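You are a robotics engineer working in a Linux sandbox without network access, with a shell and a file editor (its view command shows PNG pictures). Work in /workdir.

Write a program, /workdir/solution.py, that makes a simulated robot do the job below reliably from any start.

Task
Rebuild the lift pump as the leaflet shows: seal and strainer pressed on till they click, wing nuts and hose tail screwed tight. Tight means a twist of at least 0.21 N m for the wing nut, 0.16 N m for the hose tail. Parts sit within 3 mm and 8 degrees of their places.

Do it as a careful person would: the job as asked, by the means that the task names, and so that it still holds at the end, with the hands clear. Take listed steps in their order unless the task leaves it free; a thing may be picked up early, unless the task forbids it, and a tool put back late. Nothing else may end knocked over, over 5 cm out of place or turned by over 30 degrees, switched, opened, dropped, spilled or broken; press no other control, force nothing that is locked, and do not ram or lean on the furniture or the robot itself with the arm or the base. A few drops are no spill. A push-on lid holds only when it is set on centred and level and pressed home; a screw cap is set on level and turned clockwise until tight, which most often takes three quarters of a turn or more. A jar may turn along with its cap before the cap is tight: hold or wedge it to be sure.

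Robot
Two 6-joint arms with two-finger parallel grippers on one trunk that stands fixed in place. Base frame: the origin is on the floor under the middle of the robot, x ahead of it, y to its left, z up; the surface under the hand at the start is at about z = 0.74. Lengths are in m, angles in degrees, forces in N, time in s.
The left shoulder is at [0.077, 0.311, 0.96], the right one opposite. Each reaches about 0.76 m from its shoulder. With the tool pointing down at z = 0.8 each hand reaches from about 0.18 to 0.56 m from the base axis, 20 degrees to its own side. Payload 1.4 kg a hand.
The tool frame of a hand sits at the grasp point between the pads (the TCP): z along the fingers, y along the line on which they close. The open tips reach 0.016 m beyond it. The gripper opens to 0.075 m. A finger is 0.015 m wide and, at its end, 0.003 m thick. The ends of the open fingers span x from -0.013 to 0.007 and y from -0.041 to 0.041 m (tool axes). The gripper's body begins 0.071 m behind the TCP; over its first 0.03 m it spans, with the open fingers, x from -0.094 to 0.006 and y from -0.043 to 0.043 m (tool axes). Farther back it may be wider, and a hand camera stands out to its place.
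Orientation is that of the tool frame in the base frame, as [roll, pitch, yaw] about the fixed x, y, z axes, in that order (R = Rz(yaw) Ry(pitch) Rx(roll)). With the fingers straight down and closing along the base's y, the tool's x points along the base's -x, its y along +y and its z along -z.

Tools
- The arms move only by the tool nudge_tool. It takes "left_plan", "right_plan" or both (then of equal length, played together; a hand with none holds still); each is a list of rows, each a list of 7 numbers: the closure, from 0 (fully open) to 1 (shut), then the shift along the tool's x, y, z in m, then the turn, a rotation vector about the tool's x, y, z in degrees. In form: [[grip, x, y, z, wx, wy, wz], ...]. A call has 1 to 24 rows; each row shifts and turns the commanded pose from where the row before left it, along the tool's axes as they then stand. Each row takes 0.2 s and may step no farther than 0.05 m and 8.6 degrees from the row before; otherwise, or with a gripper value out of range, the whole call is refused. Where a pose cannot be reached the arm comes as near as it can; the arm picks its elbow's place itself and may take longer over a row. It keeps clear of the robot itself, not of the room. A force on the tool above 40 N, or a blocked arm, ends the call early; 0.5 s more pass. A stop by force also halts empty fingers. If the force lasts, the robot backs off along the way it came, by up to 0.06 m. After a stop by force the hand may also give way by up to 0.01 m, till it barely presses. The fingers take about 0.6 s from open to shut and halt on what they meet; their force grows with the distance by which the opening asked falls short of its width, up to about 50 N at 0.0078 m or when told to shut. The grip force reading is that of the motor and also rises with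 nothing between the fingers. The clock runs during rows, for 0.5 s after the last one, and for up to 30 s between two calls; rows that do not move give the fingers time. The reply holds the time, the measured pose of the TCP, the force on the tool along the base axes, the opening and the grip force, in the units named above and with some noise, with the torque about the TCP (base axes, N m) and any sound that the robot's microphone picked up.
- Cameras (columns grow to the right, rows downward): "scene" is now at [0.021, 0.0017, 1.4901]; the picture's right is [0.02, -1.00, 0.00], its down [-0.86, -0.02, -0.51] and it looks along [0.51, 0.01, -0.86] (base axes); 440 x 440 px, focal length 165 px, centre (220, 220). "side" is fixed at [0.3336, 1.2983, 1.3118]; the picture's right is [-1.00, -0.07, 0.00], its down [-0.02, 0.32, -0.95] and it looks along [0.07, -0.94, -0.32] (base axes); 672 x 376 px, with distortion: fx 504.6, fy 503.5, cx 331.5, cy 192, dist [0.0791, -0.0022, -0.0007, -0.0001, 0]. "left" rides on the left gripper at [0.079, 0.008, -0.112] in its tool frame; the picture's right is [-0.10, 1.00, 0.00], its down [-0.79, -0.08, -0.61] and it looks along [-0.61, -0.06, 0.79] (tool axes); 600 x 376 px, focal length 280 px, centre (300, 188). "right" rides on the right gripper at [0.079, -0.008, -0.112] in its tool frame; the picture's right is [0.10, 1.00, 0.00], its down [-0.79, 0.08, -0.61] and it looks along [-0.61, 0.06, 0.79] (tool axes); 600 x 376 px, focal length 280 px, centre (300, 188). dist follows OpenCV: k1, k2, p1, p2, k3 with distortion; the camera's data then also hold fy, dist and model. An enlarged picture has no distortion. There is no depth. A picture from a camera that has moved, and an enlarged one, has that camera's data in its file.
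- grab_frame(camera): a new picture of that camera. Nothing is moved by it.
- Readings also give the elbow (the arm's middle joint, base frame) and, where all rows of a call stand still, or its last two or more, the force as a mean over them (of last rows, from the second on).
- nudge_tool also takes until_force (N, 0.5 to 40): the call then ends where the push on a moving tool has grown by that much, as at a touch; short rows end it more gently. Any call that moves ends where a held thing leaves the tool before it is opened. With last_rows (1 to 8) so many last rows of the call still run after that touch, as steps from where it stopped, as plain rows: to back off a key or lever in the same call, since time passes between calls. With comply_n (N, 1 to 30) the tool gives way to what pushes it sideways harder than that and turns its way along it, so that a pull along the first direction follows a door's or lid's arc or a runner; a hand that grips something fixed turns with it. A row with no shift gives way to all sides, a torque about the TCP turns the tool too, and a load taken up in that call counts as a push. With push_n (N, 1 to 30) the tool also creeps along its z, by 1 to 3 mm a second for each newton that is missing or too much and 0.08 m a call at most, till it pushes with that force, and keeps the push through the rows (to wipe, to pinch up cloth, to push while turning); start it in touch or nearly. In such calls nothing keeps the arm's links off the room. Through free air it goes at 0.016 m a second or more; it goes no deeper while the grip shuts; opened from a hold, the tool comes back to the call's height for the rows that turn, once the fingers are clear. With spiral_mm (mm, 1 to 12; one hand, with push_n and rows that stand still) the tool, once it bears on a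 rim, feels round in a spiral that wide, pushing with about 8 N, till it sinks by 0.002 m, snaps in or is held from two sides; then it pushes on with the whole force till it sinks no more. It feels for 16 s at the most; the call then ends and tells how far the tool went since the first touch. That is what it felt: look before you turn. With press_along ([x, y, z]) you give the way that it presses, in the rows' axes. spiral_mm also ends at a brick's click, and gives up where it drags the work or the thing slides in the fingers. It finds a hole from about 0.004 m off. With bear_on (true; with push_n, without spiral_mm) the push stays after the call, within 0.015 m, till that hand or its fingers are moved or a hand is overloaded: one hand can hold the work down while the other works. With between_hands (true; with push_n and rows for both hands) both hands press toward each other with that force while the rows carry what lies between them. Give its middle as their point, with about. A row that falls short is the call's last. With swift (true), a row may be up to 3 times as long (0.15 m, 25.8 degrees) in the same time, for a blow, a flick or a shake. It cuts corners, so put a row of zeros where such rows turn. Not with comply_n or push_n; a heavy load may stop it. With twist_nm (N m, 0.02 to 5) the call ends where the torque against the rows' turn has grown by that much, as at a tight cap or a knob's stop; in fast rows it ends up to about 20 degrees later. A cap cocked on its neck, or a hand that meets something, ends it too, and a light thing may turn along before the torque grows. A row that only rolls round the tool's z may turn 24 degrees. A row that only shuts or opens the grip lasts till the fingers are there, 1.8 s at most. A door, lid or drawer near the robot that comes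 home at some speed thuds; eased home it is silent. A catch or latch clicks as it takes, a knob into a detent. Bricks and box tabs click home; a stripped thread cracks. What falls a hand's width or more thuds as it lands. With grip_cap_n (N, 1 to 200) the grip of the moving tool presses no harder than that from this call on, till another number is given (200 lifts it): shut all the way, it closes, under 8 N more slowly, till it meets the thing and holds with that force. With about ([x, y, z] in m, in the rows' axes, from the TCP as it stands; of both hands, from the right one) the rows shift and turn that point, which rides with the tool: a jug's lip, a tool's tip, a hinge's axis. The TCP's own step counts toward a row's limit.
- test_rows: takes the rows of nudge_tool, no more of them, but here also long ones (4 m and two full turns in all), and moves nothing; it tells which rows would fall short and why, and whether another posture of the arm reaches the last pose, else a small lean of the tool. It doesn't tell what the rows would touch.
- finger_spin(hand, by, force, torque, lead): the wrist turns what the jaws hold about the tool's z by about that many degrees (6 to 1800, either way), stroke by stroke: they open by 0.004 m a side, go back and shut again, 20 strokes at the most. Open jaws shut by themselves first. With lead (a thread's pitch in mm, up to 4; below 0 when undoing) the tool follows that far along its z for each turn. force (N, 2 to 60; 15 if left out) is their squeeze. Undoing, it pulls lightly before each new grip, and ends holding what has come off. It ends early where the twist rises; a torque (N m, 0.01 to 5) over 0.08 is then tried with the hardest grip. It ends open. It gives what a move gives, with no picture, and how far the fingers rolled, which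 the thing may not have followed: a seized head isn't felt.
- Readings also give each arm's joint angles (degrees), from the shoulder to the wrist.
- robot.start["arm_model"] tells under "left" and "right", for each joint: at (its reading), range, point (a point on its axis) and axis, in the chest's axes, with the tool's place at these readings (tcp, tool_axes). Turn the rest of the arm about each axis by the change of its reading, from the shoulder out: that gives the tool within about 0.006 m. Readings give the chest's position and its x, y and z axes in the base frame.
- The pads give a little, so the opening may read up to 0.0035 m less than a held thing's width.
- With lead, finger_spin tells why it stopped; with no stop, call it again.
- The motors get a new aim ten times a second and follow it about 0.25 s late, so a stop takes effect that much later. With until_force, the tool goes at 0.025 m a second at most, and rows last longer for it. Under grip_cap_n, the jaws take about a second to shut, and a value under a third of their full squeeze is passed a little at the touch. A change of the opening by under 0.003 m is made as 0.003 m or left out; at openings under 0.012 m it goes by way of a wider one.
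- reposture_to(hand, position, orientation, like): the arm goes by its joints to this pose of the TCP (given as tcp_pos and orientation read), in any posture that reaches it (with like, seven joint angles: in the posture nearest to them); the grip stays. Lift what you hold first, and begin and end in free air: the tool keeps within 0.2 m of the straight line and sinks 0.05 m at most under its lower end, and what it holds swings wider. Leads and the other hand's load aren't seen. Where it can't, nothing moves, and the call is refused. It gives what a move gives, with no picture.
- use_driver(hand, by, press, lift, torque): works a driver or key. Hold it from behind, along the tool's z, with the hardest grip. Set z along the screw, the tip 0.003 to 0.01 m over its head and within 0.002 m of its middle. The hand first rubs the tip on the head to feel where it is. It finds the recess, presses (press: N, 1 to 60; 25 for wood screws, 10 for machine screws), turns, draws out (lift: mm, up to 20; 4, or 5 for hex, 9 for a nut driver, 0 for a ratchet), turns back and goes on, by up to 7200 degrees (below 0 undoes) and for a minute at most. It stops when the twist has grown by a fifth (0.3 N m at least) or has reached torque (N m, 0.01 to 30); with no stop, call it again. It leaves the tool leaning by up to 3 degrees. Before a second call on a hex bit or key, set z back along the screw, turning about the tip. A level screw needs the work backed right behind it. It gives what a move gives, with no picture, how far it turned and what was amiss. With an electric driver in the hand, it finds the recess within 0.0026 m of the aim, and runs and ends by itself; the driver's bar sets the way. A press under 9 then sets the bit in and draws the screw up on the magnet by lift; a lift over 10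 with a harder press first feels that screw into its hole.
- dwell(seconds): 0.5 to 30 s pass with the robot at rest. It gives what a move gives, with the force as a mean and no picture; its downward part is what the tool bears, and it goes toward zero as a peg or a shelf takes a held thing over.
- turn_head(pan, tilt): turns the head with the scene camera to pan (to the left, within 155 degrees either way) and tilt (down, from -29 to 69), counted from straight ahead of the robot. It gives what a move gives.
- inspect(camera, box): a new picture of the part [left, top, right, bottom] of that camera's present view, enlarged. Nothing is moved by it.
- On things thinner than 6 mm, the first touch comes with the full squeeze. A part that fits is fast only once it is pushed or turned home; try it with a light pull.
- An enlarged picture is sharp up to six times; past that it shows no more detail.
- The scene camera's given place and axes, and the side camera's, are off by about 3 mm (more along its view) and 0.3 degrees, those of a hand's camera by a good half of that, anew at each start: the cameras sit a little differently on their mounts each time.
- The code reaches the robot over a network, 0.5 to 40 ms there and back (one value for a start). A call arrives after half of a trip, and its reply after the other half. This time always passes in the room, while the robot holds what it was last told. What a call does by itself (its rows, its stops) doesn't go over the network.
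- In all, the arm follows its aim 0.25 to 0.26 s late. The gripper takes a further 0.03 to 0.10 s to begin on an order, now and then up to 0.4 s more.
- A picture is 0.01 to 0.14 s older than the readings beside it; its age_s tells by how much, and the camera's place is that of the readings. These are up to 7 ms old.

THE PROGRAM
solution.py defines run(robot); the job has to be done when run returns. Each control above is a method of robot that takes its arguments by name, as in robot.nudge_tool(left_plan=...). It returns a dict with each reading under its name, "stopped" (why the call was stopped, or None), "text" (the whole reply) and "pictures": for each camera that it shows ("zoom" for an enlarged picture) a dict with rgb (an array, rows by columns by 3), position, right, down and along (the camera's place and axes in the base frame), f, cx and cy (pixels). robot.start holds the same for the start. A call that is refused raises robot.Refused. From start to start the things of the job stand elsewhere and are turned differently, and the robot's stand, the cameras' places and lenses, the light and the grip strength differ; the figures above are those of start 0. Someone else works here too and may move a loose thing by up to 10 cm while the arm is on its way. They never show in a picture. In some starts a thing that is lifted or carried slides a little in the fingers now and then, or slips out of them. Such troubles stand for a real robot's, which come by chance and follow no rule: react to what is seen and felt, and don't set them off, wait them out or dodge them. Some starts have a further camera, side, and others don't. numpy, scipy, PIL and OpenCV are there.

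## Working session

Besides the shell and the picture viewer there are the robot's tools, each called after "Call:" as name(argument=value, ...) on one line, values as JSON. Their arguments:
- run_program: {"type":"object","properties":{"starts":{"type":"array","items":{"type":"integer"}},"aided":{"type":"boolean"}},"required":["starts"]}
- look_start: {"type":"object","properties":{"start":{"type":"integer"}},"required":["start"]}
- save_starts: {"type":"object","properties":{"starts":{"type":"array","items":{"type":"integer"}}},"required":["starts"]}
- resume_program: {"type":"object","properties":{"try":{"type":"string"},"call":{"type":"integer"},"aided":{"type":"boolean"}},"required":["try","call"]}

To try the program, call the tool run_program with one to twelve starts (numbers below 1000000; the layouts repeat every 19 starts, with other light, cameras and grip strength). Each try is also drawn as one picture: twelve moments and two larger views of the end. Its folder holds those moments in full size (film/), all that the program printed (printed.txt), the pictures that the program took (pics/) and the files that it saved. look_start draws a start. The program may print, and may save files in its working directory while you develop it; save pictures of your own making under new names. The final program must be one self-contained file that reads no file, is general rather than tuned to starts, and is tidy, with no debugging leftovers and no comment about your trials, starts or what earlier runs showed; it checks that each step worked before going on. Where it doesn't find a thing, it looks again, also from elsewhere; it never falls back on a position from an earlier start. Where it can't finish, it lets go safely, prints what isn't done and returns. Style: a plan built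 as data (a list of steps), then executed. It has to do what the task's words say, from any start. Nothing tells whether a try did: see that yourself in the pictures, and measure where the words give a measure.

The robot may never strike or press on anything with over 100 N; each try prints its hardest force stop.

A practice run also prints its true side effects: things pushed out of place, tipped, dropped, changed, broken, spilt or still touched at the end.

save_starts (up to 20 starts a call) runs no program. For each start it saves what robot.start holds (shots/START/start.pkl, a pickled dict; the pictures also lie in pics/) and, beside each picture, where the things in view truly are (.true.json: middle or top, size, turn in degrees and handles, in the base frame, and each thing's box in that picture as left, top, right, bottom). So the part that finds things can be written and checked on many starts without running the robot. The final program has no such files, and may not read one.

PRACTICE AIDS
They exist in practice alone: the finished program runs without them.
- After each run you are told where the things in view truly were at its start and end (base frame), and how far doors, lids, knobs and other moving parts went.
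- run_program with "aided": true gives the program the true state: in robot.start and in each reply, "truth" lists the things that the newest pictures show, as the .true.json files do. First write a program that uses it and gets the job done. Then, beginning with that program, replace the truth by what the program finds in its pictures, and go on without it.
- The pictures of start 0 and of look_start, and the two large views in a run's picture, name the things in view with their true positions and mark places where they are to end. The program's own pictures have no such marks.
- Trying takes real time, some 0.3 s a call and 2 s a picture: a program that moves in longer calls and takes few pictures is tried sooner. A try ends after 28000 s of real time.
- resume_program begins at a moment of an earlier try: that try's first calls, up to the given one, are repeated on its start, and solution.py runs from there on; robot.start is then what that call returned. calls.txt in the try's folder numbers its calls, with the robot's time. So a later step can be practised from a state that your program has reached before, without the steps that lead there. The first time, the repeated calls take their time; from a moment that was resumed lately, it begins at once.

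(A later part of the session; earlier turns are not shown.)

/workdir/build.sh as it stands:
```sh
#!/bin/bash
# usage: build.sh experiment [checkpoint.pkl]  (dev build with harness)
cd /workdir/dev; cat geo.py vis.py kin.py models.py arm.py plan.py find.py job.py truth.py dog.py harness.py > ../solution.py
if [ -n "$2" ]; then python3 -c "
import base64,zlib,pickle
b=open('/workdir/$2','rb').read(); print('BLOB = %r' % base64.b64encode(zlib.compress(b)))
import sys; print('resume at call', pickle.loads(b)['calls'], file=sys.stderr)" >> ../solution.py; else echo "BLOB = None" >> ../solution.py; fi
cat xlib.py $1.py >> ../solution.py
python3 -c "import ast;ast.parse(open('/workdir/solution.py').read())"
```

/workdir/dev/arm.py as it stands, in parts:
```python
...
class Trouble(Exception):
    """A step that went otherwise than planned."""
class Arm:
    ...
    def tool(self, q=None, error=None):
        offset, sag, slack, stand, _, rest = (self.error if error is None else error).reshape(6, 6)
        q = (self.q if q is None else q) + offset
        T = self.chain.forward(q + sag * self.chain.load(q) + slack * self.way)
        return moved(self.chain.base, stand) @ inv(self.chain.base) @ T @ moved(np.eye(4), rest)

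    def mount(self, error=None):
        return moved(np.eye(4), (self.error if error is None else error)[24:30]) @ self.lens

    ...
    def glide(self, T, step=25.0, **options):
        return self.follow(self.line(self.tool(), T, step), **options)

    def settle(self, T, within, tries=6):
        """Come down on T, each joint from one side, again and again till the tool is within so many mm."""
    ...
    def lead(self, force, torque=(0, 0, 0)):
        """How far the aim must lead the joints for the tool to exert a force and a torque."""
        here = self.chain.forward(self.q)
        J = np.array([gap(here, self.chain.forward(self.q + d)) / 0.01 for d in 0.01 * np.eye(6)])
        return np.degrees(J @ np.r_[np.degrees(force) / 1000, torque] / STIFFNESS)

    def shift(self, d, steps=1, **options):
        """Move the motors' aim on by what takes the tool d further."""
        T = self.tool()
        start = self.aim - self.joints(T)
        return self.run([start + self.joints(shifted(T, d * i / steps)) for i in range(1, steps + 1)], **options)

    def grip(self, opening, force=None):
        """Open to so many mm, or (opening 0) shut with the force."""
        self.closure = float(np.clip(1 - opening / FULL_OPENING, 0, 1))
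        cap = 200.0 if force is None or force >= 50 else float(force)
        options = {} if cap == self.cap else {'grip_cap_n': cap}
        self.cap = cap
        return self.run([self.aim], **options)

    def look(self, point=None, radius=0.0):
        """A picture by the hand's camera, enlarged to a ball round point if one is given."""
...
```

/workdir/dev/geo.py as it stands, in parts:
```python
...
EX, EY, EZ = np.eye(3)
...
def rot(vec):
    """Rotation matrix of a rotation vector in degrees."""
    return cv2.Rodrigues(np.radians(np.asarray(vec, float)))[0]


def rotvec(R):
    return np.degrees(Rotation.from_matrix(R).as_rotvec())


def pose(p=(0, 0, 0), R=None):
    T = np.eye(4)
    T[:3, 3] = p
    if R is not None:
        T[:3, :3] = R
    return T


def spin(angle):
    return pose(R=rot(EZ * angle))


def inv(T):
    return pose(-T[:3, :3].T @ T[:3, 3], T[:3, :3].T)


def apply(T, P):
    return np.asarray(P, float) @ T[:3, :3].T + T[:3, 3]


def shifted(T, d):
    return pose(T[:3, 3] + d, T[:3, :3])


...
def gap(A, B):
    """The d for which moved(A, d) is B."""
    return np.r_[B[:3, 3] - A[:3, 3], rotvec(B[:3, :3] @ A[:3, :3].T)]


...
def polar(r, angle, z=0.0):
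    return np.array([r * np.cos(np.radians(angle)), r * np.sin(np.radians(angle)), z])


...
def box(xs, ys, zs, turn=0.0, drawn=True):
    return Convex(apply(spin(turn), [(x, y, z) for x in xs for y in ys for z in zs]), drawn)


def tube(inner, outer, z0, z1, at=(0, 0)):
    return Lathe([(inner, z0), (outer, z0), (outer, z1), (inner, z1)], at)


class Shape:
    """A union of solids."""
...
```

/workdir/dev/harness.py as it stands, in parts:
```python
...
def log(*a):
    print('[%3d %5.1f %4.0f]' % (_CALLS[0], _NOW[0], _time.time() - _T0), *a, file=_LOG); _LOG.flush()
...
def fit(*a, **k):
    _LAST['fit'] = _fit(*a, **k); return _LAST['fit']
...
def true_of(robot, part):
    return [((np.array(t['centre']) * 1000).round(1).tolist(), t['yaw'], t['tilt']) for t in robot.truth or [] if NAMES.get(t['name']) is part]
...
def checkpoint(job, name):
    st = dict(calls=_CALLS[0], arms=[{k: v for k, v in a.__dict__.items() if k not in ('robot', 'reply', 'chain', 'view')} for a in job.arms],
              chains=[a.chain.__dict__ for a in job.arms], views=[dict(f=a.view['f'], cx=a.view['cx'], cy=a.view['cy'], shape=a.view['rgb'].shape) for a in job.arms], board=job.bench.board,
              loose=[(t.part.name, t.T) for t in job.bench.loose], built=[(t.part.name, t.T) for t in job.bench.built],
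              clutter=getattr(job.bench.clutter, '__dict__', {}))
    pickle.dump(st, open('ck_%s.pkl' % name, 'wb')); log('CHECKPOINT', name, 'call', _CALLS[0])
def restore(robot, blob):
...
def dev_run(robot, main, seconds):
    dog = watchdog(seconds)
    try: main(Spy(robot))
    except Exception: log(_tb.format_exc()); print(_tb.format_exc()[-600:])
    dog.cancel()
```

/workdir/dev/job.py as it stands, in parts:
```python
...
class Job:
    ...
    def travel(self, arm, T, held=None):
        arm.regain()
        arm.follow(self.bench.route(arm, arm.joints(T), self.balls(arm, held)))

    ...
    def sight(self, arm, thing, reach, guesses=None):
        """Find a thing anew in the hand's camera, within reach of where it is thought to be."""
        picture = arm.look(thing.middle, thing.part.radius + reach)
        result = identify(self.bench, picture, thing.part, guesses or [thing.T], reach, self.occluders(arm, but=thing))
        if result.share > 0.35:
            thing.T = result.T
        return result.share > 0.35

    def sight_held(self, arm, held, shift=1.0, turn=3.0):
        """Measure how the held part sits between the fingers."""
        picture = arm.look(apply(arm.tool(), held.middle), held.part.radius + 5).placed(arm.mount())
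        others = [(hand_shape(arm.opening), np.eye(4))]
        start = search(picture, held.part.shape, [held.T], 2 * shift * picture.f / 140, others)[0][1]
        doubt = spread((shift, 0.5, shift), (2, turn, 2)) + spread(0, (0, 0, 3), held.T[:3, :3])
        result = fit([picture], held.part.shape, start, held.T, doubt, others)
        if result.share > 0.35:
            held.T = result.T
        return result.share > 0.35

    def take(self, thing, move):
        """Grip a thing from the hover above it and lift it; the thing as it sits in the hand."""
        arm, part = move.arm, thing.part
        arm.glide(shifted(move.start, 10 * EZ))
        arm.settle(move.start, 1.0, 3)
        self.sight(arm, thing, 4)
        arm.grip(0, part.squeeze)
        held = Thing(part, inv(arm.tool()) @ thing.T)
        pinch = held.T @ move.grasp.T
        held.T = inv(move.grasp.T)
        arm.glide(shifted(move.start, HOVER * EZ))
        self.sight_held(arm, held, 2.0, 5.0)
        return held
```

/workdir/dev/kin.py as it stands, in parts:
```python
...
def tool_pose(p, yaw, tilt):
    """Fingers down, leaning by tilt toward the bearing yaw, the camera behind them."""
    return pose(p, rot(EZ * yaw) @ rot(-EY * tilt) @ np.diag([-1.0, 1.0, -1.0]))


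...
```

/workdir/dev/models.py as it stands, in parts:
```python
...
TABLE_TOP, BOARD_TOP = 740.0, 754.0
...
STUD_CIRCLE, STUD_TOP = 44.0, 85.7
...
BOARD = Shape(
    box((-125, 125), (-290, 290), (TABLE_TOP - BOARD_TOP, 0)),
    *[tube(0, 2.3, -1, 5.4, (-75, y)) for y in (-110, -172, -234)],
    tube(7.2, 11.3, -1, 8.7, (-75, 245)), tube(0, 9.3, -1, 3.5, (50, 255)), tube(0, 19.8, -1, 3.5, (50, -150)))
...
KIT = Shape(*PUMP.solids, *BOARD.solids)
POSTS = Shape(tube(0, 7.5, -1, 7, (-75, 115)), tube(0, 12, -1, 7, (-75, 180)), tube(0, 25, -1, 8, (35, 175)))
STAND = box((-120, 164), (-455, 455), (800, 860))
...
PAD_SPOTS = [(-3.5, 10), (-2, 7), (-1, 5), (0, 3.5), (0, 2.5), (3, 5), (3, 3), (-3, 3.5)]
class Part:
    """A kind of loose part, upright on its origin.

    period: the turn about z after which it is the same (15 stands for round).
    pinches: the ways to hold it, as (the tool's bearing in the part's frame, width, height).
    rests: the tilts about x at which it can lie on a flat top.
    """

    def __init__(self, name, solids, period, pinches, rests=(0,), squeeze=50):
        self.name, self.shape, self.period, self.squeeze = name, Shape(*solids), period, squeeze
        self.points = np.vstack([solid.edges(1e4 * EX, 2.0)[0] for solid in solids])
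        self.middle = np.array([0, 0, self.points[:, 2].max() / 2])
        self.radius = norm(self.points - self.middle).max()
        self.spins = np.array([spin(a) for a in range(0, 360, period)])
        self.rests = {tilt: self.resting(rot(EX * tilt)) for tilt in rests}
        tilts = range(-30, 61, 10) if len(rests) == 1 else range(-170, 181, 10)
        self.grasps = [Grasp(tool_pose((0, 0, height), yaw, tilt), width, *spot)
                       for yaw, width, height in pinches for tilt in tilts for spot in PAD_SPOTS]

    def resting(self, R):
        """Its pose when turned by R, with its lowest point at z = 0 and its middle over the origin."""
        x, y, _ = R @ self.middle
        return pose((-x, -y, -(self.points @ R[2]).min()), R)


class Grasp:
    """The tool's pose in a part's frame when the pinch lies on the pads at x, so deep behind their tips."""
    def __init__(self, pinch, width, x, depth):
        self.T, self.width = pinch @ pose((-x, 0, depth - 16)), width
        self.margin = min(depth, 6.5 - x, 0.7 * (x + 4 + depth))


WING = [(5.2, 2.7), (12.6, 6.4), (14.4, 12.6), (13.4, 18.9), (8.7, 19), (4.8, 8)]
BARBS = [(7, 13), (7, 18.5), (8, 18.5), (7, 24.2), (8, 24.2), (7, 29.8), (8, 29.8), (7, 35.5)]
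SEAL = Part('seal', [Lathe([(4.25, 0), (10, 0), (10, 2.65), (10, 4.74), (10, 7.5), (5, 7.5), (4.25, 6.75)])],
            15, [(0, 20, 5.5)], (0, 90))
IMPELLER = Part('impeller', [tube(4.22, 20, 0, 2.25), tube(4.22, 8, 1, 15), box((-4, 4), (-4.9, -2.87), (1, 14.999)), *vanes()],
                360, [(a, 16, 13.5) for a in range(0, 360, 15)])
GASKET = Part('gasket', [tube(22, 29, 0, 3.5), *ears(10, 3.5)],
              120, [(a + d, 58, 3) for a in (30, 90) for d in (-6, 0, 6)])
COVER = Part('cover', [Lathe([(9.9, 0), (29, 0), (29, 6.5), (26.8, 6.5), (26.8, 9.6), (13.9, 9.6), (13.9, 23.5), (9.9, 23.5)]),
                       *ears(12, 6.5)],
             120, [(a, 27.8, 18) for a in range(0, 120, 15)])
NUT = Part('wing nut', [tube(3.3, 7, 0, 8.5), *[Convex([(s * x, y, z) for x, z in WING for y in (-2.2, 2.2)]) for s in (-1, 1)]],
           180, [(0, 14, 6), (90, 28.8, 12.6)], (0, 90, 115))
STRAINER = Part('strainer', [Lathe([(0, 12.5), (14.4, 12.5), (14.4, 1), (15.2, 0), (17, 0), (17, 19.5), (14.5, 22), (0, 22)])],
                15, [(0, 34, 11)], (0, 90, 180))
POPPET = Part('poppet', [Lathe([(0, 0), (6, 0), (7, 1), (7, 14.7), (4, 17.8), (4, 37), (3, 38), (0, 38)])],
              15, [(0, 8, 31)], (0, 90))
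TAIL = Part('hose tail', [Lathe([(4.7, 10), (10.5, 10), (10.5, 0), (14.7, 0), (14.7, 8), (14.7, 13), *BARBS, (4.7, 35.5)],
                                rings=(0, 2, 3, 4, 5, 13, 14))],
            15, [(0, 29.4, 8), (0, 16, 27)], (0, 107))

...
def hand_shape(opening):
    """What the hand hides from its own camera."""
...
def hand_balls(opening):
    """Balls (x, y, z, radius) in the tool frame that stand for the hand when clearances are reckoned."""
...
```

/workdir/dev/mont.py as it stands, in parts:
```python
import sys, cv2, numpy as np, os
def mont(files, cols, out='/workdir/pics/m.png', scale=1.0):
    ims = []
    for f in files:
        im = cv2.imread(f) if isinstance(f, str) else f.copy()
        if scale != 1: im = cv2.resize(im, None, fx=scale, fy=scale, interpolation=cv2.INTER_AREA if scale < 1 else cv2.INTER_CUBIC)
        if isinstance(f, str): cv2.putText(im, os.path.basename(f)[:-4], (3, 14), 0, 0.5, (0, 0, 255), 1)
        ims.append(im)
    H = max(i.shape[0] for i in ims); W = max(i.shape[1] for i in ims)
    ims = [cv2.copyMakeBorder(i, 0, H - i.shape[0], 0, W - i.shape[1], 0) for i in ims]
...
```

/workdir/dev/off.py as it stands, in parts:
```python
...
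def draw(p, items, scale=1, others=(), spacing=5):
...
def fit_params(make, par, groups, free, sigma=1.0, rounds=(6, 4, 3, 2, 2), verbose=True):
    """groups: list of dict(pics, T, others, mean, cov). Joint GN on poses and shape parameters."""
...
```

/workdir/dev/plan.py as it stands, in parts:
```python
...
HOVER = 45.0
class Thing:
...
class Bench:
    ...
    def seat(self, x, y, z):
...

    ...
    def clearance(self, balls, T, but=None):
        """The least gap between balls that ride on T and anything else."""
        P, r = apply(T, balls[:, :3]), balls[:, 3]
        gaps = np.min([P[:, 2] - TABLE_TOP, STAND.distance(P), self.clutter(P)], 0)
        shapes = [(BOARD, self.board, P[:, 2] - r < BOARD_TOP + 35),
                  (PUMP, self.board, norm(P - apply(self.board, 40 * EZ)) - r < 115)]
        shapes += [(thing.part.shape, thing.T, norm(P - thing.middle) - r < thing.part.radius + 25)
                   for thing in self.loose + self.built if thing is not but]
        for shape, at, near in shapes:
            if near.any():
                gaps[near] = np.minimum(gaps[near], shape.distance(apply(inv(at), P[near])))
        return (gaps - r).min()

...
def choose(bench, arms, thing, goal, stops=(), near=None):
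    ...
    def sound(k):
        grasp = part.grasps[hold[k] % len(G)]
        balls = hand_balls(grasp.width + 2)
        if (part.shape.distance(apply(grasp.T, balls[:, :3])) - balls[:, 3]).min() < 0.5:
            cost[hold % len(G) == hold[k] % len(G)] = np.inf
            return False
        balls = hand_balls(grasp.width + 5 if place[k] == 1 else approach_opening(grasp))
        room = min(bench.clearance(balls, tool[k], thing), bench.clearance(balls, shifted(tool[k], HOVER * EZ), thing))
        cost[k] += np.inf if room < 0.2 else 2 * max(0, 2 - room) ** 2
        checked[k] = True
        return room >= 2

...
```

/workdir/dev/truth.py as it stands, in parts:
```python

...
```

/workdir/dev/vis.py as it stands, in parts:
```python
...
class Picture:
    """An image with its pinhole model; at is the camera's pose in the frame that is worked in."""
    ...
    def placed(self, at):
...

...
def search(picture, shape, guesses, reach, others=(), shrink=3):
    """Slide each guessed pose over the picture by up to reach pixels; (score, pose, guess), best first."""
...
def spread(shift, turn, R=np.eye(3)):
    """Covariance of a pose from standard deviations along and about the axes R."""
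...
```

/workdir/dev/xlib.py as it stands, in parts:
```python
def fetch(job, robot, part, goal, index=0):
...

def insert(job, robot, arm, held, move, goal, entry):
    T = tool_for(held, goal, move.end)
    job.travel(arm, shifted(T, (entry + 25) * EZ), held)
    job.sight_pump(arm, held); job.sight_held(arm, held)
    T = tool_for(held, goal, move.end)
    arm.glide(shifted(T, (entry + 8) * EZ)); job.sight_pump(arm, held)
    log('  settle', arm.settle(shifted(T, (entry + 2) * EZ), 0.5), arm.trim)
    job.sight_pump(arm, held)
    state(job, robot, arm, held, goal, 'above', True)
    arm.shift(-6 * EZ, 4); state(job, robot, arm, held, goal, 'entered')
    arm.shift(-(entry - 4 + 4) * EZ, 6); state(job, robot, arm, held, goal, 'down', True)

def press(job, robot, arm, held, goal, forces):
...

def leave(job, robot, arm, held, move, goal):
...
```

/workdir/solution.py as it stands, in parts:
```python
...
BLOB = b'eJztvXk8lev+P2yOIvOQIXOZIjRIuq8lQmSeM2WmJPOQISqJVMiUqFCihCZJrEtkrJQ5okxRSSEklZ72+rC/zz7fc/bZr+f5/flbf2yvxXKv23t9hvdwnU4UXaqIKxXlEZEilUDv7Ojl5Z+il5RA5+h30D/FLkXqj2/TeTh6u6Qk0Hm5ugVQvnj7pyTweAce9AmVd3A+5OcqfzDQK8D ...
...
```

```bash
cd /workdir/runs/012_start6; cut -c1-250 log.txt; python3 ../../dev/mont.py 3 0.7 $(ls o*tip.png o*left.png o*lifted.png | head -9)
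```

```text
[148 132.7   92]  learn left True [ 0.11  0.09 -0.16  0.04 -0.02 -0.  ] mount [ 0.63  0.87 -2.25] o001_learn
[148 132.7   92] open 9.0
[155 139.8   99]   tip press 4 [-0.26  0.24 -0.71] [0.0, -1.1, 5.3] [([395.0, 20.0, 831.0], -92.0, 1)]
[157 140.8  102]   tip press 8 [-0.38  0.21 -1.57] [1.6, -0.7, 9.4] [([395.0, 20.0, 831.0], -92.0, 1)]
[159 141.8  104]   tip press 12 [-0.93  0.96 -2.91] [0.9, 0.0, 12.6] [([395.0, 20.0, 830.0], -92.0, 2)]
[161 142.7  107]   tip press 16 [-1.28 -0.4  -7.7 ] [0.9, -1.5, 16.6] [([395.0, 20.0, 826.0], -92.0, 0)]
[163 143.7  109]   tip press 20 [-2.04  0.19 -8.8 ] [0.1, 0.0, 23.1] [([395.0, 20.0, 826.0], -92.0, 0)]
[165 144.6  112]   tip press 25 [ -3.2    2.2  -11.57] [0.8, -1.0, 28.0] [([395.0, 20.0, 826.0], -92.0, 0)]
[167 145.6  115]   tip press 30 [ -5.27   2.07 -16.  ] [0.4, 1.2, 34.1] [([395.0, 20.0, 826.0], -92.0, 0)]
[169 146.3  117]   tip press 30 [ -5.79   2.01 -16.13] [-0.2, 0.3, 35.4] [([395.0, 20.0, 826.0], -92.0, 0)]
[169 146.3  117]   snap o002_tip
[172 149.8  124]  learn left True [ 0.4   0.69 -0.2   0.04 -0.02  0.03] mount [ 0.64  0.88 -2.26] o003_learn
[173 149.8  124]   left at [ 0.04  0.09 64.7 ] 0.49433422268904353 o004_left
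[173 149.8  124] CHECKPOINT impeller call 173
[176 153.8  127]  sight gasket True share 0.71 [ 0.56  2.55 -0.01  0.13 -0.12 -0.01] mid [430.55 196.05 763.99] tilt 0 o005_sightgasket
[180 159.2  135] settle [ 0.14  1.69 -3.24  0.34 -0.13  0.28]
[181 159.2  136]  sight gasket False share 0.12 [0. 0. 0. 0. 0. 0.] mid [430.55 196.05 763.99] tilt 0 o006_sightgasket
[182 164.8  146] GRIP (0, 0, 3) 0 8 61.400000000000006 5.5
[184 165.8  149]   lift [ 0.46 -3.51  3.9 ] 61.400000000000006 [-0.3, 0.2, 4.6] [([430.0, 183.0, 767.0], -92.0, 15)]
[186 167.3  153]   lift [ 0.68 -2.29  8.15] 51.0 [-4.0, 1.7, 5.1] [([431.0, 181.0, 769.0], -93.0, 20)]
[188 168.8  155]   lift [-2.65  0.7  10.13] 37.199999999999996 [3.7, -2.0, -0.3] [([431.0, 178.0, 764.0], -97.0, 0)]
[190 169.9  156]   lift [-5.47  2.52 15.4 ] 19.099999999999998 [-4.8, 2.0, -0.6] [([431.0, 178.0, 764.0], -97.0, 0)]
[190 169.9  156]   snap o007_lifted
[196 185.3  190]  sight gasket False share 0.08 [0. 0. 0. 0. 0. 0.] mid [430.55 196.05 763.99] tilt 0 o008_sightgasket
[200 190.7  200] settle [-0.92 -0.1  -7.93  0.08  0.41 -0.05]
[201 190.7  201]  sight gasket False share 0.04 [0. 0. 0. 0. 0. 0.] mid [430.55 196.05 763.99] tilt 0 o009_sightgasket
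[202 193.3  206] GRIP [-38.11  22.     3.  ] -30 15 0.0 2.8
[204 194.2  209]   lift [ 2.5  -1.29  8.17] 0.0 [-1.9, 1.0, 7.1] [([404.0, 187.0, 764.0], -94.0, 0)]
[206 195.2  212]   lift [ 2.58 -1.03  8.52] 0.0 [-0.9, 0.5, 3.6] [([404.0, 187.0, 764.0], -94.0, 0)]
[208 196.2  215]   lift [0.67 0.21 9.17] 0.0 [3.1, -1.3, -1.8] [([404.0, 187.0, 764.0], -94.0, 0)]
[210 197.1  217]   lift [-7.28  1.64 14.87] 0.0 [-0.3, -1.5, -1.4] [([404.0, 187.0, 764.0], -94.0, 0)]
[210 197.1  217]   snap o010_lifted
[216 201.8  224]  sight gasket False share 0.05 [0. 0. 0. 0. 0. 0.] mid [430.55 196.05 763.99] tilt 0 o011_sightgasket
[220 207.2  233] settle [ 0.61  0.56 -7.97 -0.06  0.24  0.16]
[221 207.2  234]  sight gasket False share 0.05 [0. 0. 0. 0. 0. 0.] mid [430.55 196.05 763.99] tilt 0 o012_sightgasket
[222 208.9  237] GRIP [ 0.  25.5  3. ] 0 15 0.0 0.2
[224 209.8  239]   lift [ 1.57 -5.8   7.37] 0.0 [0.1, -1.5, 6.9] [([406.0, 187.0, 772.0], -93.0, 17)]
[226 210.8  242]   lift [ 1.62 -5.79  7.61] 0.0 [0.6, -1.2, 3.4] [([406.0, 187.0, 772.0], -93.0, 17)]
[228 211.7  244]   lift [-0.03 -4.94  8.9 ] 0.0 [0.4, 0.2, 0.0] [([404.0, 187.0, 764.0], -94.0, 0)]
[230 212.7  246]   lift [-8.51  0.64 13.49] 0.0 [-1.4, -0.2, -1.5] [([404.0, 187.0, 764.0], -94.0, 0)]
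[230 212.7  246]   snap o013_lifted
[236 217.2  252]  sight gasket False share 0.03 [0. 0. 0. 0. 0. 0.] mid [430.55 196.05 763.99] tilt 0 o014_sightgasket
[240 222.7  258] settle [ 1.57 -1.22  2.67 -0.22 -0.12  0.12]
[241 222.7  259]  sight gasket False share 0.05 [0. 0. 0. 0. 0. 0.] mid [430.55 196.05 763.99] tilt 0 o015_sightgasket
[242 224.2  262] GRIP (0, 0, 3) 0 50 39.800000000000004 58.9
[244 225.1  265]   lift [-2.34  6.19 -2.65] 39.800000000000004 [-1.8, 0.3, -1.5] [([395.0, 186.0, 764.0], -99.0, 0)]
[246 226.1  267]   lift [-2.42  6.22 -2.55] 39.800000000000004 [-0.9, 1.3, -4.5] [([395.0, 186.0, 764.0], -99.0, 0)]
[248 227.1  270]   lift [-2.43  6.1  -1.87] 39.800000000000004 [0.1, 1.3, -8.1] [([395.0, 186.0, 764.0], -99.0, 0)]
[250 228.0  273]   lift [-4.81  6.7  -1.1 ] 39.800000000000004 [3.6, -0.8, -14.4] [([393.0, 186.0, 764.0], -99.0, 0)]
[250 228.0  273]   snap o016_lifted
```

View /workdir/pics/m.png

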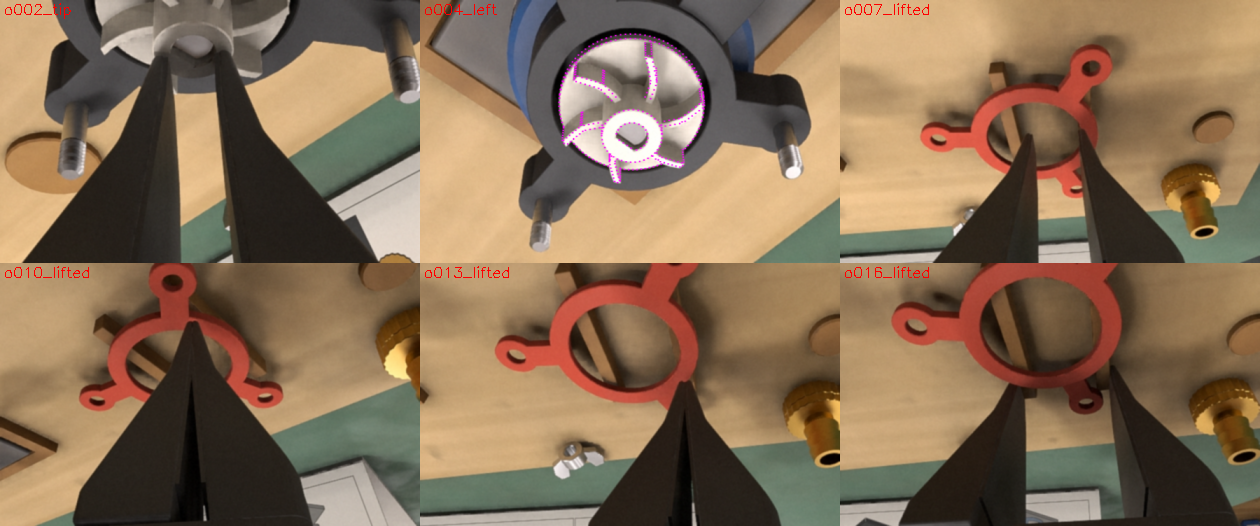

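```bash
cd /workdir
cat > t27.py <<'E'
from dev.off import *
board=pose((395,20,754))
def load(f):
    d=pickle.load(open(f,'rb')); return Picture(d['shot'],d['at']),d
def make(a=32.3,y0=13,y1=19,h=8): return Shape(*[box((-a,a),(s*y0,s*y1),(-1,h)) for s in (-1,1)])
G=[]
for f in ('011_start6/o023_sightgasket','011_start6/o024_sightgasket','012_start6/o005_sightgasket'):
    p,d=load('runs/'+f+'.pkl'); g=d['T'][0]; T=pose(g[:3,3]-[0,0,8],g[:3,:3]); print(g[:3,3],rotvec(g[:3,:3]))
    G.append(dict(pics=[p],T=T,mean=T,cov=spread(0.05,0.05),others=[(GASKET.shape,g)]))
par=fit_params(make,dict(a=32.3,y0=13.5,y1=19.5,h=8),G,['a','y0','y1','h'],3,(12,10,8,6,4,3))
ims=[draw(g['pics'][0],[(make(**par),g['T'])],1,g['others']) for g in G]
for f in ('011_start6/o005_heldimpeller','010_start6/o024_sightimpeller','010_start6/o011_sightseal'):
    p,d=load('runs/'+f+'.pkl'); ims.append(draw(p,[]))
mont(ims,3,scale=0.8)
E
python3 t27.py
```

```text
[430.47 194.88 762.41] [ 0.07 -0.09 -0.06]
[430.62 195.52 762.25] [ 0.02 -0.16  0.08]
[430.56 196.05 762.24] [ 0.13 -0.12 -0.01]
share 0.657 a=31.73, y0=14.23, y1=19.91, h=7.20
```

View /workdir/pics/m.png

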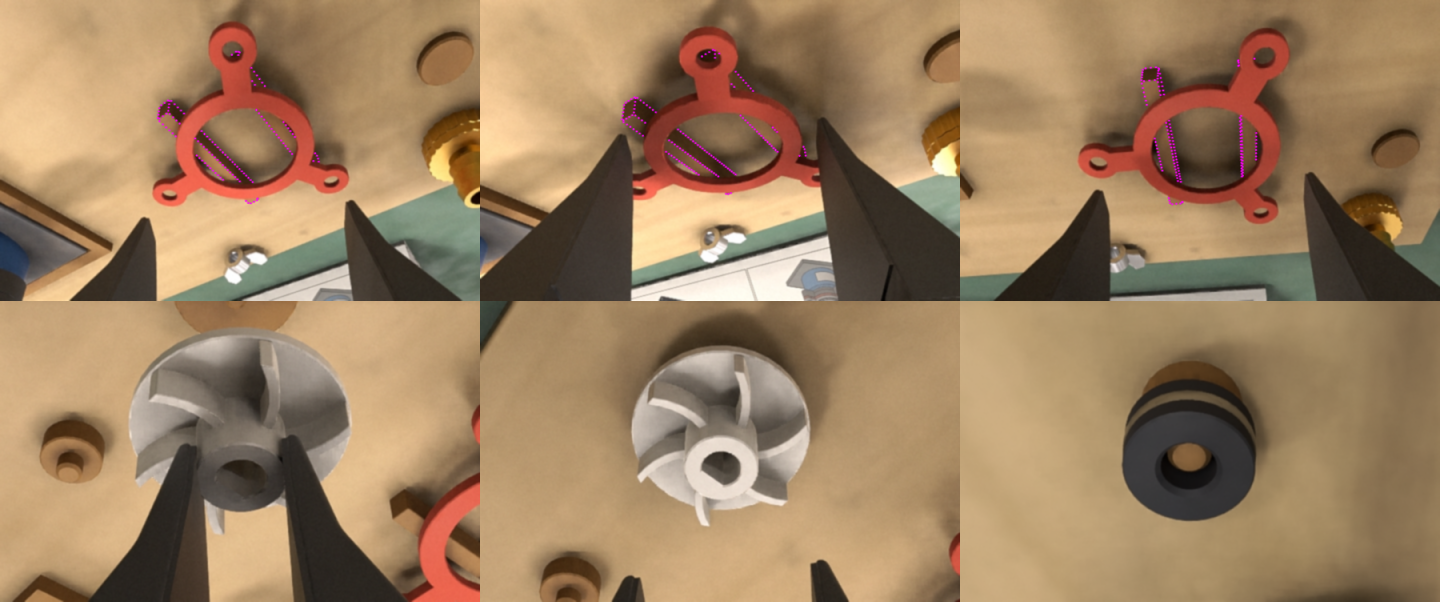

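```bash
cd /workdir; python3 - <<'E'
s=open('dev/models.py').read()
s=s.replace("POSTS = Shape(tube(0, 7.5, -1, 7, (-75, 115)), tube(0, 12, -1, 7, (-75, 180)), tube(0, 25, -1, 8, (35, 175)))",
"""POSTS = Shape(tube(0, 9, -1, 7, (-75, 115)), tube(0, 14, -1, 7, (-75, 180)),
              box((3, 67), (155, 161), (-1, 8)), box((3, 67), (189, 195), (-1, 8)))""")
s=s.replace("""        self.grasps = [Grasp(tool_pose((0, 0, height), yaw, tilt), width, *spot)
                       for yaw, width, height in pinches for tilt in tilts for spot in PAD_SPOTS]""",
"""        self.grasps = [Grasp(at @ tool_pose((0, 0, 0), 0, tilt), width, *spot)
                       for at, width in pinches for tilt in tilts for spot in PAD_SPOTS]""")
s=s.replace("""    pinches: the ways to hold it, as (the tool's bearing in the part's frame, width, height).""",
"""    pinches: the ways to hold it, as (a frame between the pads with y across them, width).""")
s=s.replace("""WING = [""",'''def across(width, height, yaws=(0,), at=(0, 0)):
    return [(pose((at[0], at[1], height)) @ spin(yaw), width) for yaw in yaws]


def lengthwise(length):
    return [(pose((0, 0, length / 2), rot(EX * side)), length) for side in (-90, 90)]


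WING = [''',1)
s=s.replace("[(0, 20, 5.5)]","across(20, 5.5)").replace("[(a, 16, 13.5) for a in range(0, 360, 15)]","across(16, 13.5, range(0, 360, 15))")
s=s.replace("[(a + d, 58, 3) for a in (30, 90) for d in (-6, 0, 6)]","across(58, 3, (24, 30, 36, 84, 90, 96))")
s=s.replace("[(a, 27.8, 18) for a in range(0, 120, 15)]","across(27.8, 18, range(0, 120, 15))")
s=s.replace("[(0, 14, 6), (90, 28.8, 12.6)]","across(14, 6) + across(28.8, 12.6, [90])")
s=s.replace("[(0, 34, 11)]","across(34, 11)").replace("[(0, 8, 31)]","across(8, 31)").replace("[(0, 29.4, 8), (0, 16, 27)]","across(29.4, 8) + across(16, 27)")
open('dev/models.py','w').write(s)
s=open('dev/plan.py').read()
s=s.replace("""        shapes = [(BOARD, self.board, P[:, 2] - r < BOARD_TOP + 35),
""","""        low = P[:, 2] - r < BOARD_TOP + 35
        shapes = [(BOARD, self.board, low), (POSTS, self.board, low),
""")
s=s.replace("""        room = min(bench.clearance(balls, tool[k], thing), bench.clearance(balls, shifted(tool[k], HOVER * EZ), thing))
""","""        room = min(bench.clearance(balls, tool[k], thing), bench.clearance(balls, shifted(tool[k], HOVER * EZ), thing),
                   bench.clearance(hand_balls(grasp.width - 2), tool[k], thing))
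""")
open('dev/plan.py','w').write(s)
E
cat > dev/x5.py <<'E'
def try_grip(job, robot, arm, thing, at, yaw, opening, force, depth):
    T = tool_pose(apply(bench0, at), yaw, 15) @ pose((0, 0, depth - 16))
    arm.grip(opening); job.travel(arm, shifted(T, 30 * EZ)); job.sight(arm, thing, 8)
    T = tool_pose(thing.T[:3, 3] + at, yaw, 15) @ pose((0, 0, depth - 16))
    log('clear', job.bench.clearance(hand_balls(opening), T, thing))
    arm.glide(shifted(T, 10 * EZ)); log('settle', arm.settle(T, 0.8, 2)); job.sight(arm, thing, 4)
    r = arm.grip(0, force); log('GRIP', at, yaw, force, arm.opening, r['left_gripper_force'])
    held = Thing(GASKET, inv(arm.tool()) @ thing.T)
    for dz in (5, 15):
        r = arm.shift(dz * EZ, 2); p = arm.look(thing.middle, 60); log('  lift', gap(T, arm.tool())[:3], arm.opening, r['left_wrist_force'], true_of(robot, GASKET))
        if arm.adrift: break
    job.sight_held(arm, held, 2, 5)
    if arm.adrift: raise Trouble('lost')
    arm.settle(shifted(T, 0.5 * EZ), 1, 1); arm.grip(opening); arm.glide(shifted(T, 30 * EZ))

def main(robot):
    global bench0
    job = restore(robot, BLOB); L, R = job.arms; bench = job.bench
    g = [t for t in bench.loose if t.part is GASKET][0]; bench0 = pose(g.T[:3, 3])
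    try_grip(job, robot, L, g, np.array((0, 0, 3.)), -90, 70, 8, 6)
    try_grip(job, robot, L, g, np.array((0, 0, 3.)), -90, 70, 25, 6)
    try_grip(job, robot, L, g, polar(44, 270, 3), -60, 28, 25, 6)
    GASKET.squeeze = 15
    goal = bench.seat(0, 0, 66)
    arm, held, move = fetch(job, robot, GASKET, goal)
    if arm.opening < 30: return
    insert(job, robot, arm, held, move, goal, 19.7)
    press(job, robot, arm, held, goal, (3,))
    leave(job, robot, arm, held, move, goal)
    checkpoint(job, 'gasket')
    goal = bench.seat(0, 0, 69.5)
    arm, held, move = fetch(job, robot, COVER, goal)
    insert(job, robot, arm, held, move, goal, 16.2)
    press(job, robot, arm, held, goal, (4, 8))
    leave(job, robot, arm, held, move, goal)
    checkpoint(job, 'cover')
def run(robot): dev_run(robot, main, 900)
E
./build.sh x5 runs/012_start6/ck_impeller.pkl
```

```text
resume at call 173
```

Call:
resume_program(try="012_start6", call=173, aided=true)

```text
start 6: the program ran to its end; ended at 212 s after 58 calls; force stops 0; side effects: pump gasket is still touched; picture: runs/013_start6/film.png
truly, at the start (base frame, m): pump impeller middle [0.32, 0.2, 0.769], turned -90.0 degrees; pump gasket middle [0.43, 0.184, 0.764], turned -90.0 degrees; pump cover middle [0.354, -0.285, 0.762], turned -161.0 degrees; valve poppet middle [0.412, 0.297, 0.773], turned -99.0 degrees; shaft seal middle [0.32, 0.135, 0.765], turned -90.0 degrees; wing nut middle [0.507, 0.136, 0.761], turned 90.0 degrees; wing nut middle [0.533, -0.108, 0.749], turned -89.0 degrees; wing nut middle [0.233, -0.224, 0.747], turned -63.0 degrees; inlet strainer middle [0.239, -0.072, 0.751], turned -6.0 degrees; hose tail middle [0.488, 0.271, 0.772], turned -66.0 degrees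; pump motor middle [0.395, 0.03, 0.797], turned -90.0 degrees; lift pump kit board middle [0.395, 0.02, 0.753], turned -90.0 degrees; lift pump leaflet middle [0.666, 0.012, 0.873], turned -91.0 degrees; orange t-shirt middle [0.534, -0.422, 0.777], its own corners (two of the hem, then the upper outer ends) [[0.462, -0.421, 0.741], [0.533, -0.408, 0.742], [0.586, -0.511, 0.741], [0.485, -0.348, 0.742]], the middle of its top edge [0.623, -0.433, 0.745], 18% lying open
truly, at the end (base frame, m): pump impeller middle [0.395, 0.02, 0.826], turned -92.0 degrees; pump gasket middle [0.412, 0.187, 0.813], turned -55.0 degrees; pump cover middle [0.354, -0.286, 0.761], turned -160.0 degrees; valve poppet middle [0.412, 0.297, 0.773], turned -99.0 degrees; shaft seal middle [0.395, 0.02, 0.814], turned -109.0 degrees; wing nut middle [0.507, 0.138, 0.761], turned 91.0 degrees; wing nut middle [0.533, -0.108, 0.749], turned -89.0 degrees; wing nut middle [0.233, -0.224, 0.747], turned -63.0 degrees; inlet strainer middle [0.239, -0.072, 0.751], turned -6.0 degrees; hose tail middle [0.488, 0.271, 0.772], turned -66.0 degrees; pump motor middle [0.395, 0.03, 0.797], turned -90.0 degrees; lift pump kit board middle [0.395, 0.02, 0.753], turned -90.0 degrees; lift pump leaflet middle [0.666, 0.012, 0.873], turned -91.0 degrees; orange t-shirt middle [0.534, -0.422, 0.777], its own corners (two of the hem, then the upper outer ends) [[0.462, -0.421, 0.741], [0.533, -0.408, 0.742], [0.586, -0.511, 0.741], [0.485, -0.348, 0.742]], the middle of its top edge [0.623, -0.433, 0.745], 18% lying open
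```

```bash
cd /workdir/runs/013_start6; cut -c1-250 log.txt; python3 ../../dev/mont.py 3 0.7 $(ls o*gasket.png | head -12)
```

```text
[176 153.7   31]  sight gasket True share 0.69 [-0.12  0.75  0.16  0.02 -0.   -0.14] mid [429.88 194.25 764.16] tilt 0 o001_sightgasket
[176 153.7   31] clear 4.318242233816136
[179 157.7   34] settle [ 0.74 -0.15  1.37 -0.31 -0.29  0.09]
[180 157.7   34]  sight gasket True share 0.61 [ 0.01  0.96  0.08 -0.09 -0.07  0.14] mid [429.89 195.22 764.24] tilt 0 o002_sightgasket
[181 161.4   41] GRIP [0. 0. 3.] -90 8 28.8 6.6
[183 162.3   43]   lift [-2.73  1.25 -2.56] 28.8 [0.3, 0.3, -0.9] [([427.0, 184.0, 764.0], -90.0, 1)]
[185 163.2   45]   lift [-4.76  0.51 13.07] 28.8 [-0.4, 0.5, -2.2] [([425.0, 185.0, 779.0], -90.0, 1)]
[186 163.2   45]  held gasket False share 0.05 [ 0.  0.  0. -0. -0. -0.] at [-0.12  1.71 10.31] open 28.8 o003_heldgasket
[192 168.4   52]  sight gasket True share 0.69 [-1.01 -0.04 -0.    0.02  0.12 -0.09] mid [428.88 195.18 764.24] tilt 0 o004_sightgasket
[192 168.4   52] clear 4.396952235660137
[195 172.4   55] settle [-0.05 -0.31 -0.87 -0.21  0.09 -0.2 ]
[196 172.4   55]  sight gasket True share 0.66 [ 0.25 -0.49 -0.1   0.   -0.11 -0.01] mid [429.13 194.69 764.13] tilt 0 o005_sightgasket
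[197 175.6   62] GRIP [0. 0. 3.] -90 25 27.099999999999998 22.5
[199 176.5   64]   lift [-2.3   0.64 -1.08] 27.3 [-0.5, 0.1, 0.7] [([426.0, 184.0, 764.0], -90.0, 1)]
[201 177.5   66]   lift [-2.29  0.92 14.21] 27.099999999999998 [-0.3, 0.0, -1.2] [([427.0, 184.0, 779.0], -90.0, 1)]
[202 177.5   66]  held gasket False share 0.07 [ 0.  0.  0. -0.  0. -0.] at [ 0.51  0.79 11.84] open 27.1 o006_heldgasket
[208 183.4   74]  sight gasket True share 0.67 [ 0.67  4.67  0.11 -0.09 -0.01 -2.93] mid [429.8  199.36 764.25] tilt 0 o007_sightgasket
[208 183.4   74] clear 4.380237169270372
[210 185.8   75] settle [-0.11 -0.16 -0.87  0.25  0.04 -0.31]
[211 185.8   76]  sight gasket True share 0.65 [ 0.23  0.05 -0.1   0.2  -0.03  0.12] mid [430.03 199.4  764.15] tilt 0 o008_sightgasket
[212 187.2   78] GRIP [ -0. -44.   3.] -60 25 15.0 21.7
[214 188.1   80]   lift [-1.77  1.22 -0.21] 15.0 [0.1, 0.0, 0.0] [([422.0, 191.0, 765.0], -82.0, 2)]
[216 189.1   82]   lift [-2.47  1.43 13.15] 15.0 [0.3, 0.1, -0.5] [([422.0, 191.0, 779.0], -82.0, 2)]
[217 189.1   82]  held gasket False share 0.17 [ 0.  0.  0. -0. -0. -0.] at [36.93 22.49  2.38] open 15.0 o009_heldgasket
[221 196.9   92] PLAN gasket left p [430.  199.4 778.9] yaw -87 tilt -0 -> p [395.   20.  836.5] yaw -84 tilt -0 58 2.5
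[223 198.2   94]  sight gasket False share 0.15 [0. 0. 0. 0. 0. 0.] mid [430.03 199.4  764.15] tilt 0 o010_sightgasket
[223 198.2   94]   truth [([424.0, 190.0, 764.0], -82.0, 0)]
[228 205.6  104]  sight gasket False share 0.12 [0. 0. 0. 0. 0. 0.] mid [430.03 199.4  764.15] tilt 0 o011_sightgasket
[231 212.0  116]  held gasket False share 0.04 [0. 0. 0. 0. 0. 0.] at [ 0.   0.  16.5] open 7.7 o012_heldgasket
[231 212.0  116]   truth [([412.0, 187.0, 813.0], -55.0, 1)] est [430.23 200.02 808.12]
```

View /workdir/pics/m.png

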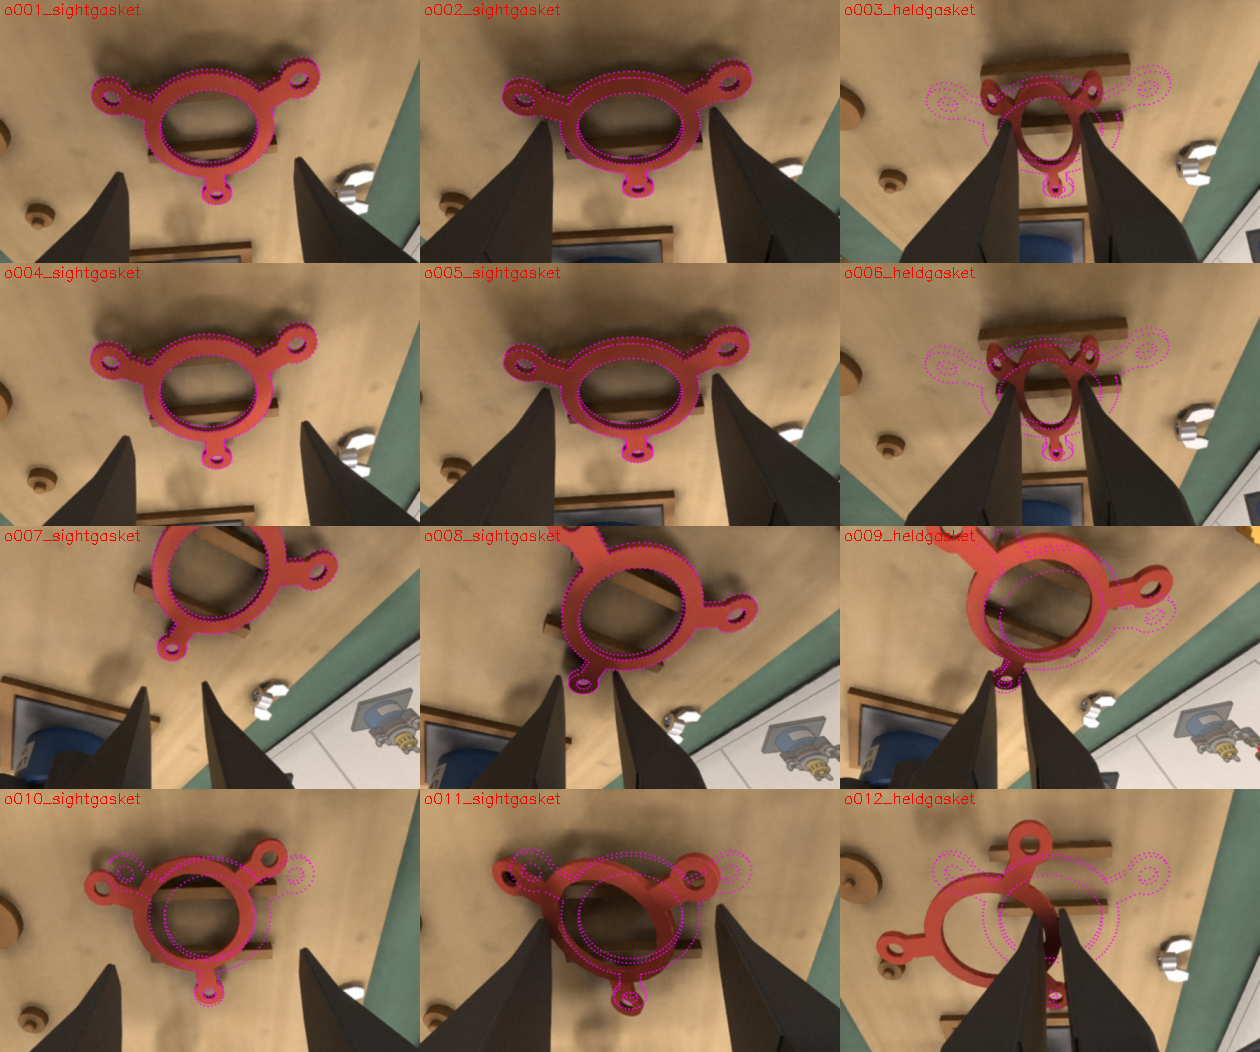

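```bash
cd /workdir
python3 - <<'E'
s=open('dev/models.py').read()
s=s.replace("across(58, 3, (24, 30, 36, 84, 90, 96))","across(16, 3, (-110, -90, -70, 70, 90, 110), (0, -STUD_CIRCLE))")
s=s.replace("""        self.grasps = [Grasp(at @ tool_pose((0, 0, 0), 0, tilt), width, *spot)""","""        self.grasps = [Grasp(at @ tool_pose((0, 0, 0), 0, tilt), width, *spot)""")
s=s.replace("self.T, self.width = pinch @ pose((-x, 0, depth - 16)), width","self.T, self.width, self.spot = pinch @ pose((-x, 0, depth - 16)), width, np.array([x, 0, 16 - depth])")
open('dev/models.py','w').write(s)
s=open('dev/job.py').read()
i=s.index("    def sight_held"); j=s.index("    def take(")
s=s[:i]+'''    def sight_held(self, arm, held, slack=1.0):
        """Measure how the held part sits between the fingers; slack scales how far it may have slid."""
        picture = arm.look(apply(arm.tool(), held.middle), held.part.radius + 4 * slack).placed(arm.mount())
        others = [(hand_shape(arm.opening), np.eye(4))]
        spot, axis = held.grasp.spot, held.T[:3, 2]
        lever = np.eye(6)
        lever[:3, 3:] = np.radians(np.cross(np.eye(3), held.T[:3, 3] - spot)).T
        doubt = lever @ (spread((slack, 0.5, slack), (2, 3 * slack, 2)) + spread(0, (0, 0, 3 * slack), held.T[:3, :3])) @ lever.T
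        swings = np.arange(-2, 3) * 3 * slack if held.part.period > 15 else [0]
        guesses = [pose(spot, rot(axis * a)) @ pose(-spot) @ held.T for a in swings]
        start = search(picture, held.part.shape, guesses, 2 * slack * picture.f / 140, others)[0][1]
        result = fit([picture], held.part.shape, start, held.T, doubt, others)
        if result.share > 0.3:
            held.T = result.T
        return result.share > 0.3

'''+s[j:]
s=s.replace("""        held = Thing(part, inv(arm.tool()) @ thing.T)
        pinch = held.T @ move.grasp.T
        held.T = inv(move.grasp.T)
""","""        held = Thing(part, inv(move.grasp.T))
        held.grasp = move.grasp
""").replace("self.sight_held(arm, held, 2.0, 5.0)","self.sight_held(arm, held, 2.0)")
open('dev/job.py','w').write(s)
s=open('dev/xlib.py').read()
s=s.replace("def insert(job, robot, arm, held, move, goal, entry):","def insert(job, robot, arm, held, move, goal, entry, short=0):").replace("arm.shift(-(entry - 4 + 4) * EZ, 6)","arm.shift(-(entry - short) * EZ, 6)")
open('dev/xlib.py','w').write(s)
E
cat > dev/x5.py <<'E'
def main(robot):
    job = restore(robot, BLOB); L, R = job.arms; bench = job.bench
    goal = bench.seat(0, 0, 66)
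    arm, held, move = fetch(job, robot, GASKET, goal)
    if arm.opening < 10: return
    insert(job, robot, arm, held, move, goal, 19.7, 8)
    leave(job, robot, arm, held, move, goal)
    checkpoint(job, 'gasket')
    goal = bench.seat(0, 0, 69.5)
    arm, held, move = fetch(job, robot, COVER, goal)
    insert(job, robot, arm, held, move, goal, 16.2)
    press(job, robot, arm, held, goal, (4, 8))
    leave(job, robot, arm, held, move, goal)
    checkpoint(job, 'cover')
def run(robot): dev_run(robot, main, 900)
E
./build.sh x5 runs/012_start6/ck_impeller.pkl
```

```text
resume at call 173
```

Call:
resume_program(try="012_start6", call=173, aided=true)

```text
start 6: the program ran to its end; ended at 217 s after 68 calls; force stops 0; side effects: none; picture: runs/014_start6/film.png
truly, at the start (base frame, m): pump impeller middle [0.32, 0.2, 0.769], turned -90.0 degrees; pump gasket middle [0.43, 0.184, 0.764], turned -90.0 degrees; pump cover middle [0.354, -0.285, 0.762], turned -161.0 degrees; valve poppet middle [0.412, 0.297, 0.773], turned -99.0 degrees; shaft seal middle [0.32, 0.135, 0.765], turned -90.0 degrees; wing nut middle [0.507, 0.136, 0.761], turned 90.0 degrees; wing nut middle [0.533, -0.108, 0.749], turned -89.0 degrees; wing nut middle [0.233, -0.224, 0.747], turned -63.0 degrees; inlet strainer middle [0.239, -0.072, 0.751], turned -6.0 degrees; hose tail middle [0.488, 0.271, 0.772], turned -66.0 degrees; pump motor middle [0.395, 0.03, 0.797], turned -90.0 degrees; lift pump kit board middle [0.395, 0.02, 0.753], turned -90.0 degrees; lift pump leaflet middle [0.666, 0.012, 0.873], turned -91.0 degrees; orange t-shirt middle [0.534, -0.422, 0.777], its own corners (two of the hem, then the upper outer ends) [[0.462, -0.421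, 0.741], [0.533, -0.408, 0.742], [0.586, -0.511, 0.741], [0.485, -0.348, 0.742]], the middle of its top edge [0.623, -0.433, 0.745], 18% lying open
truly, at the end (base frame, m): pump impeller middle [0.395, 0.02, 0.826], turned -92.0 degrees; pump gasket middle [0.395, 0.009, 0.822], turned -91.0 degrees; pump cover middle [0.395, 0.009, 0.836], turned -90.0 degrees; valve poppet middle [0.412, 0.297, 0.773], turned -99.0 degrees; wing nut middle [0.507, 0.138, 0.761], turned 91.0 degrees; wing nut middle [0.533, -0.108, 0.749], turned -89.0 degrees; wing nut middle [0.233, -0.224, 0.747], turned -63.0 degrees; inlet strainer middle [0.239, -0.072, 0.751], turned -6.0 degrees; hose tail middle [0.488, 0.271, 0.772], turned -66.0 degrees; pump motor middle [0.395, 0.03, 0.797], turned -90.0 degrees; lift pump kit board middle [0.395, 0.02, 0.753], turned -90.0 degrees; lift pump leaflet middle [0.666, 0.012, 0.873], turned -91.0 degrees
```

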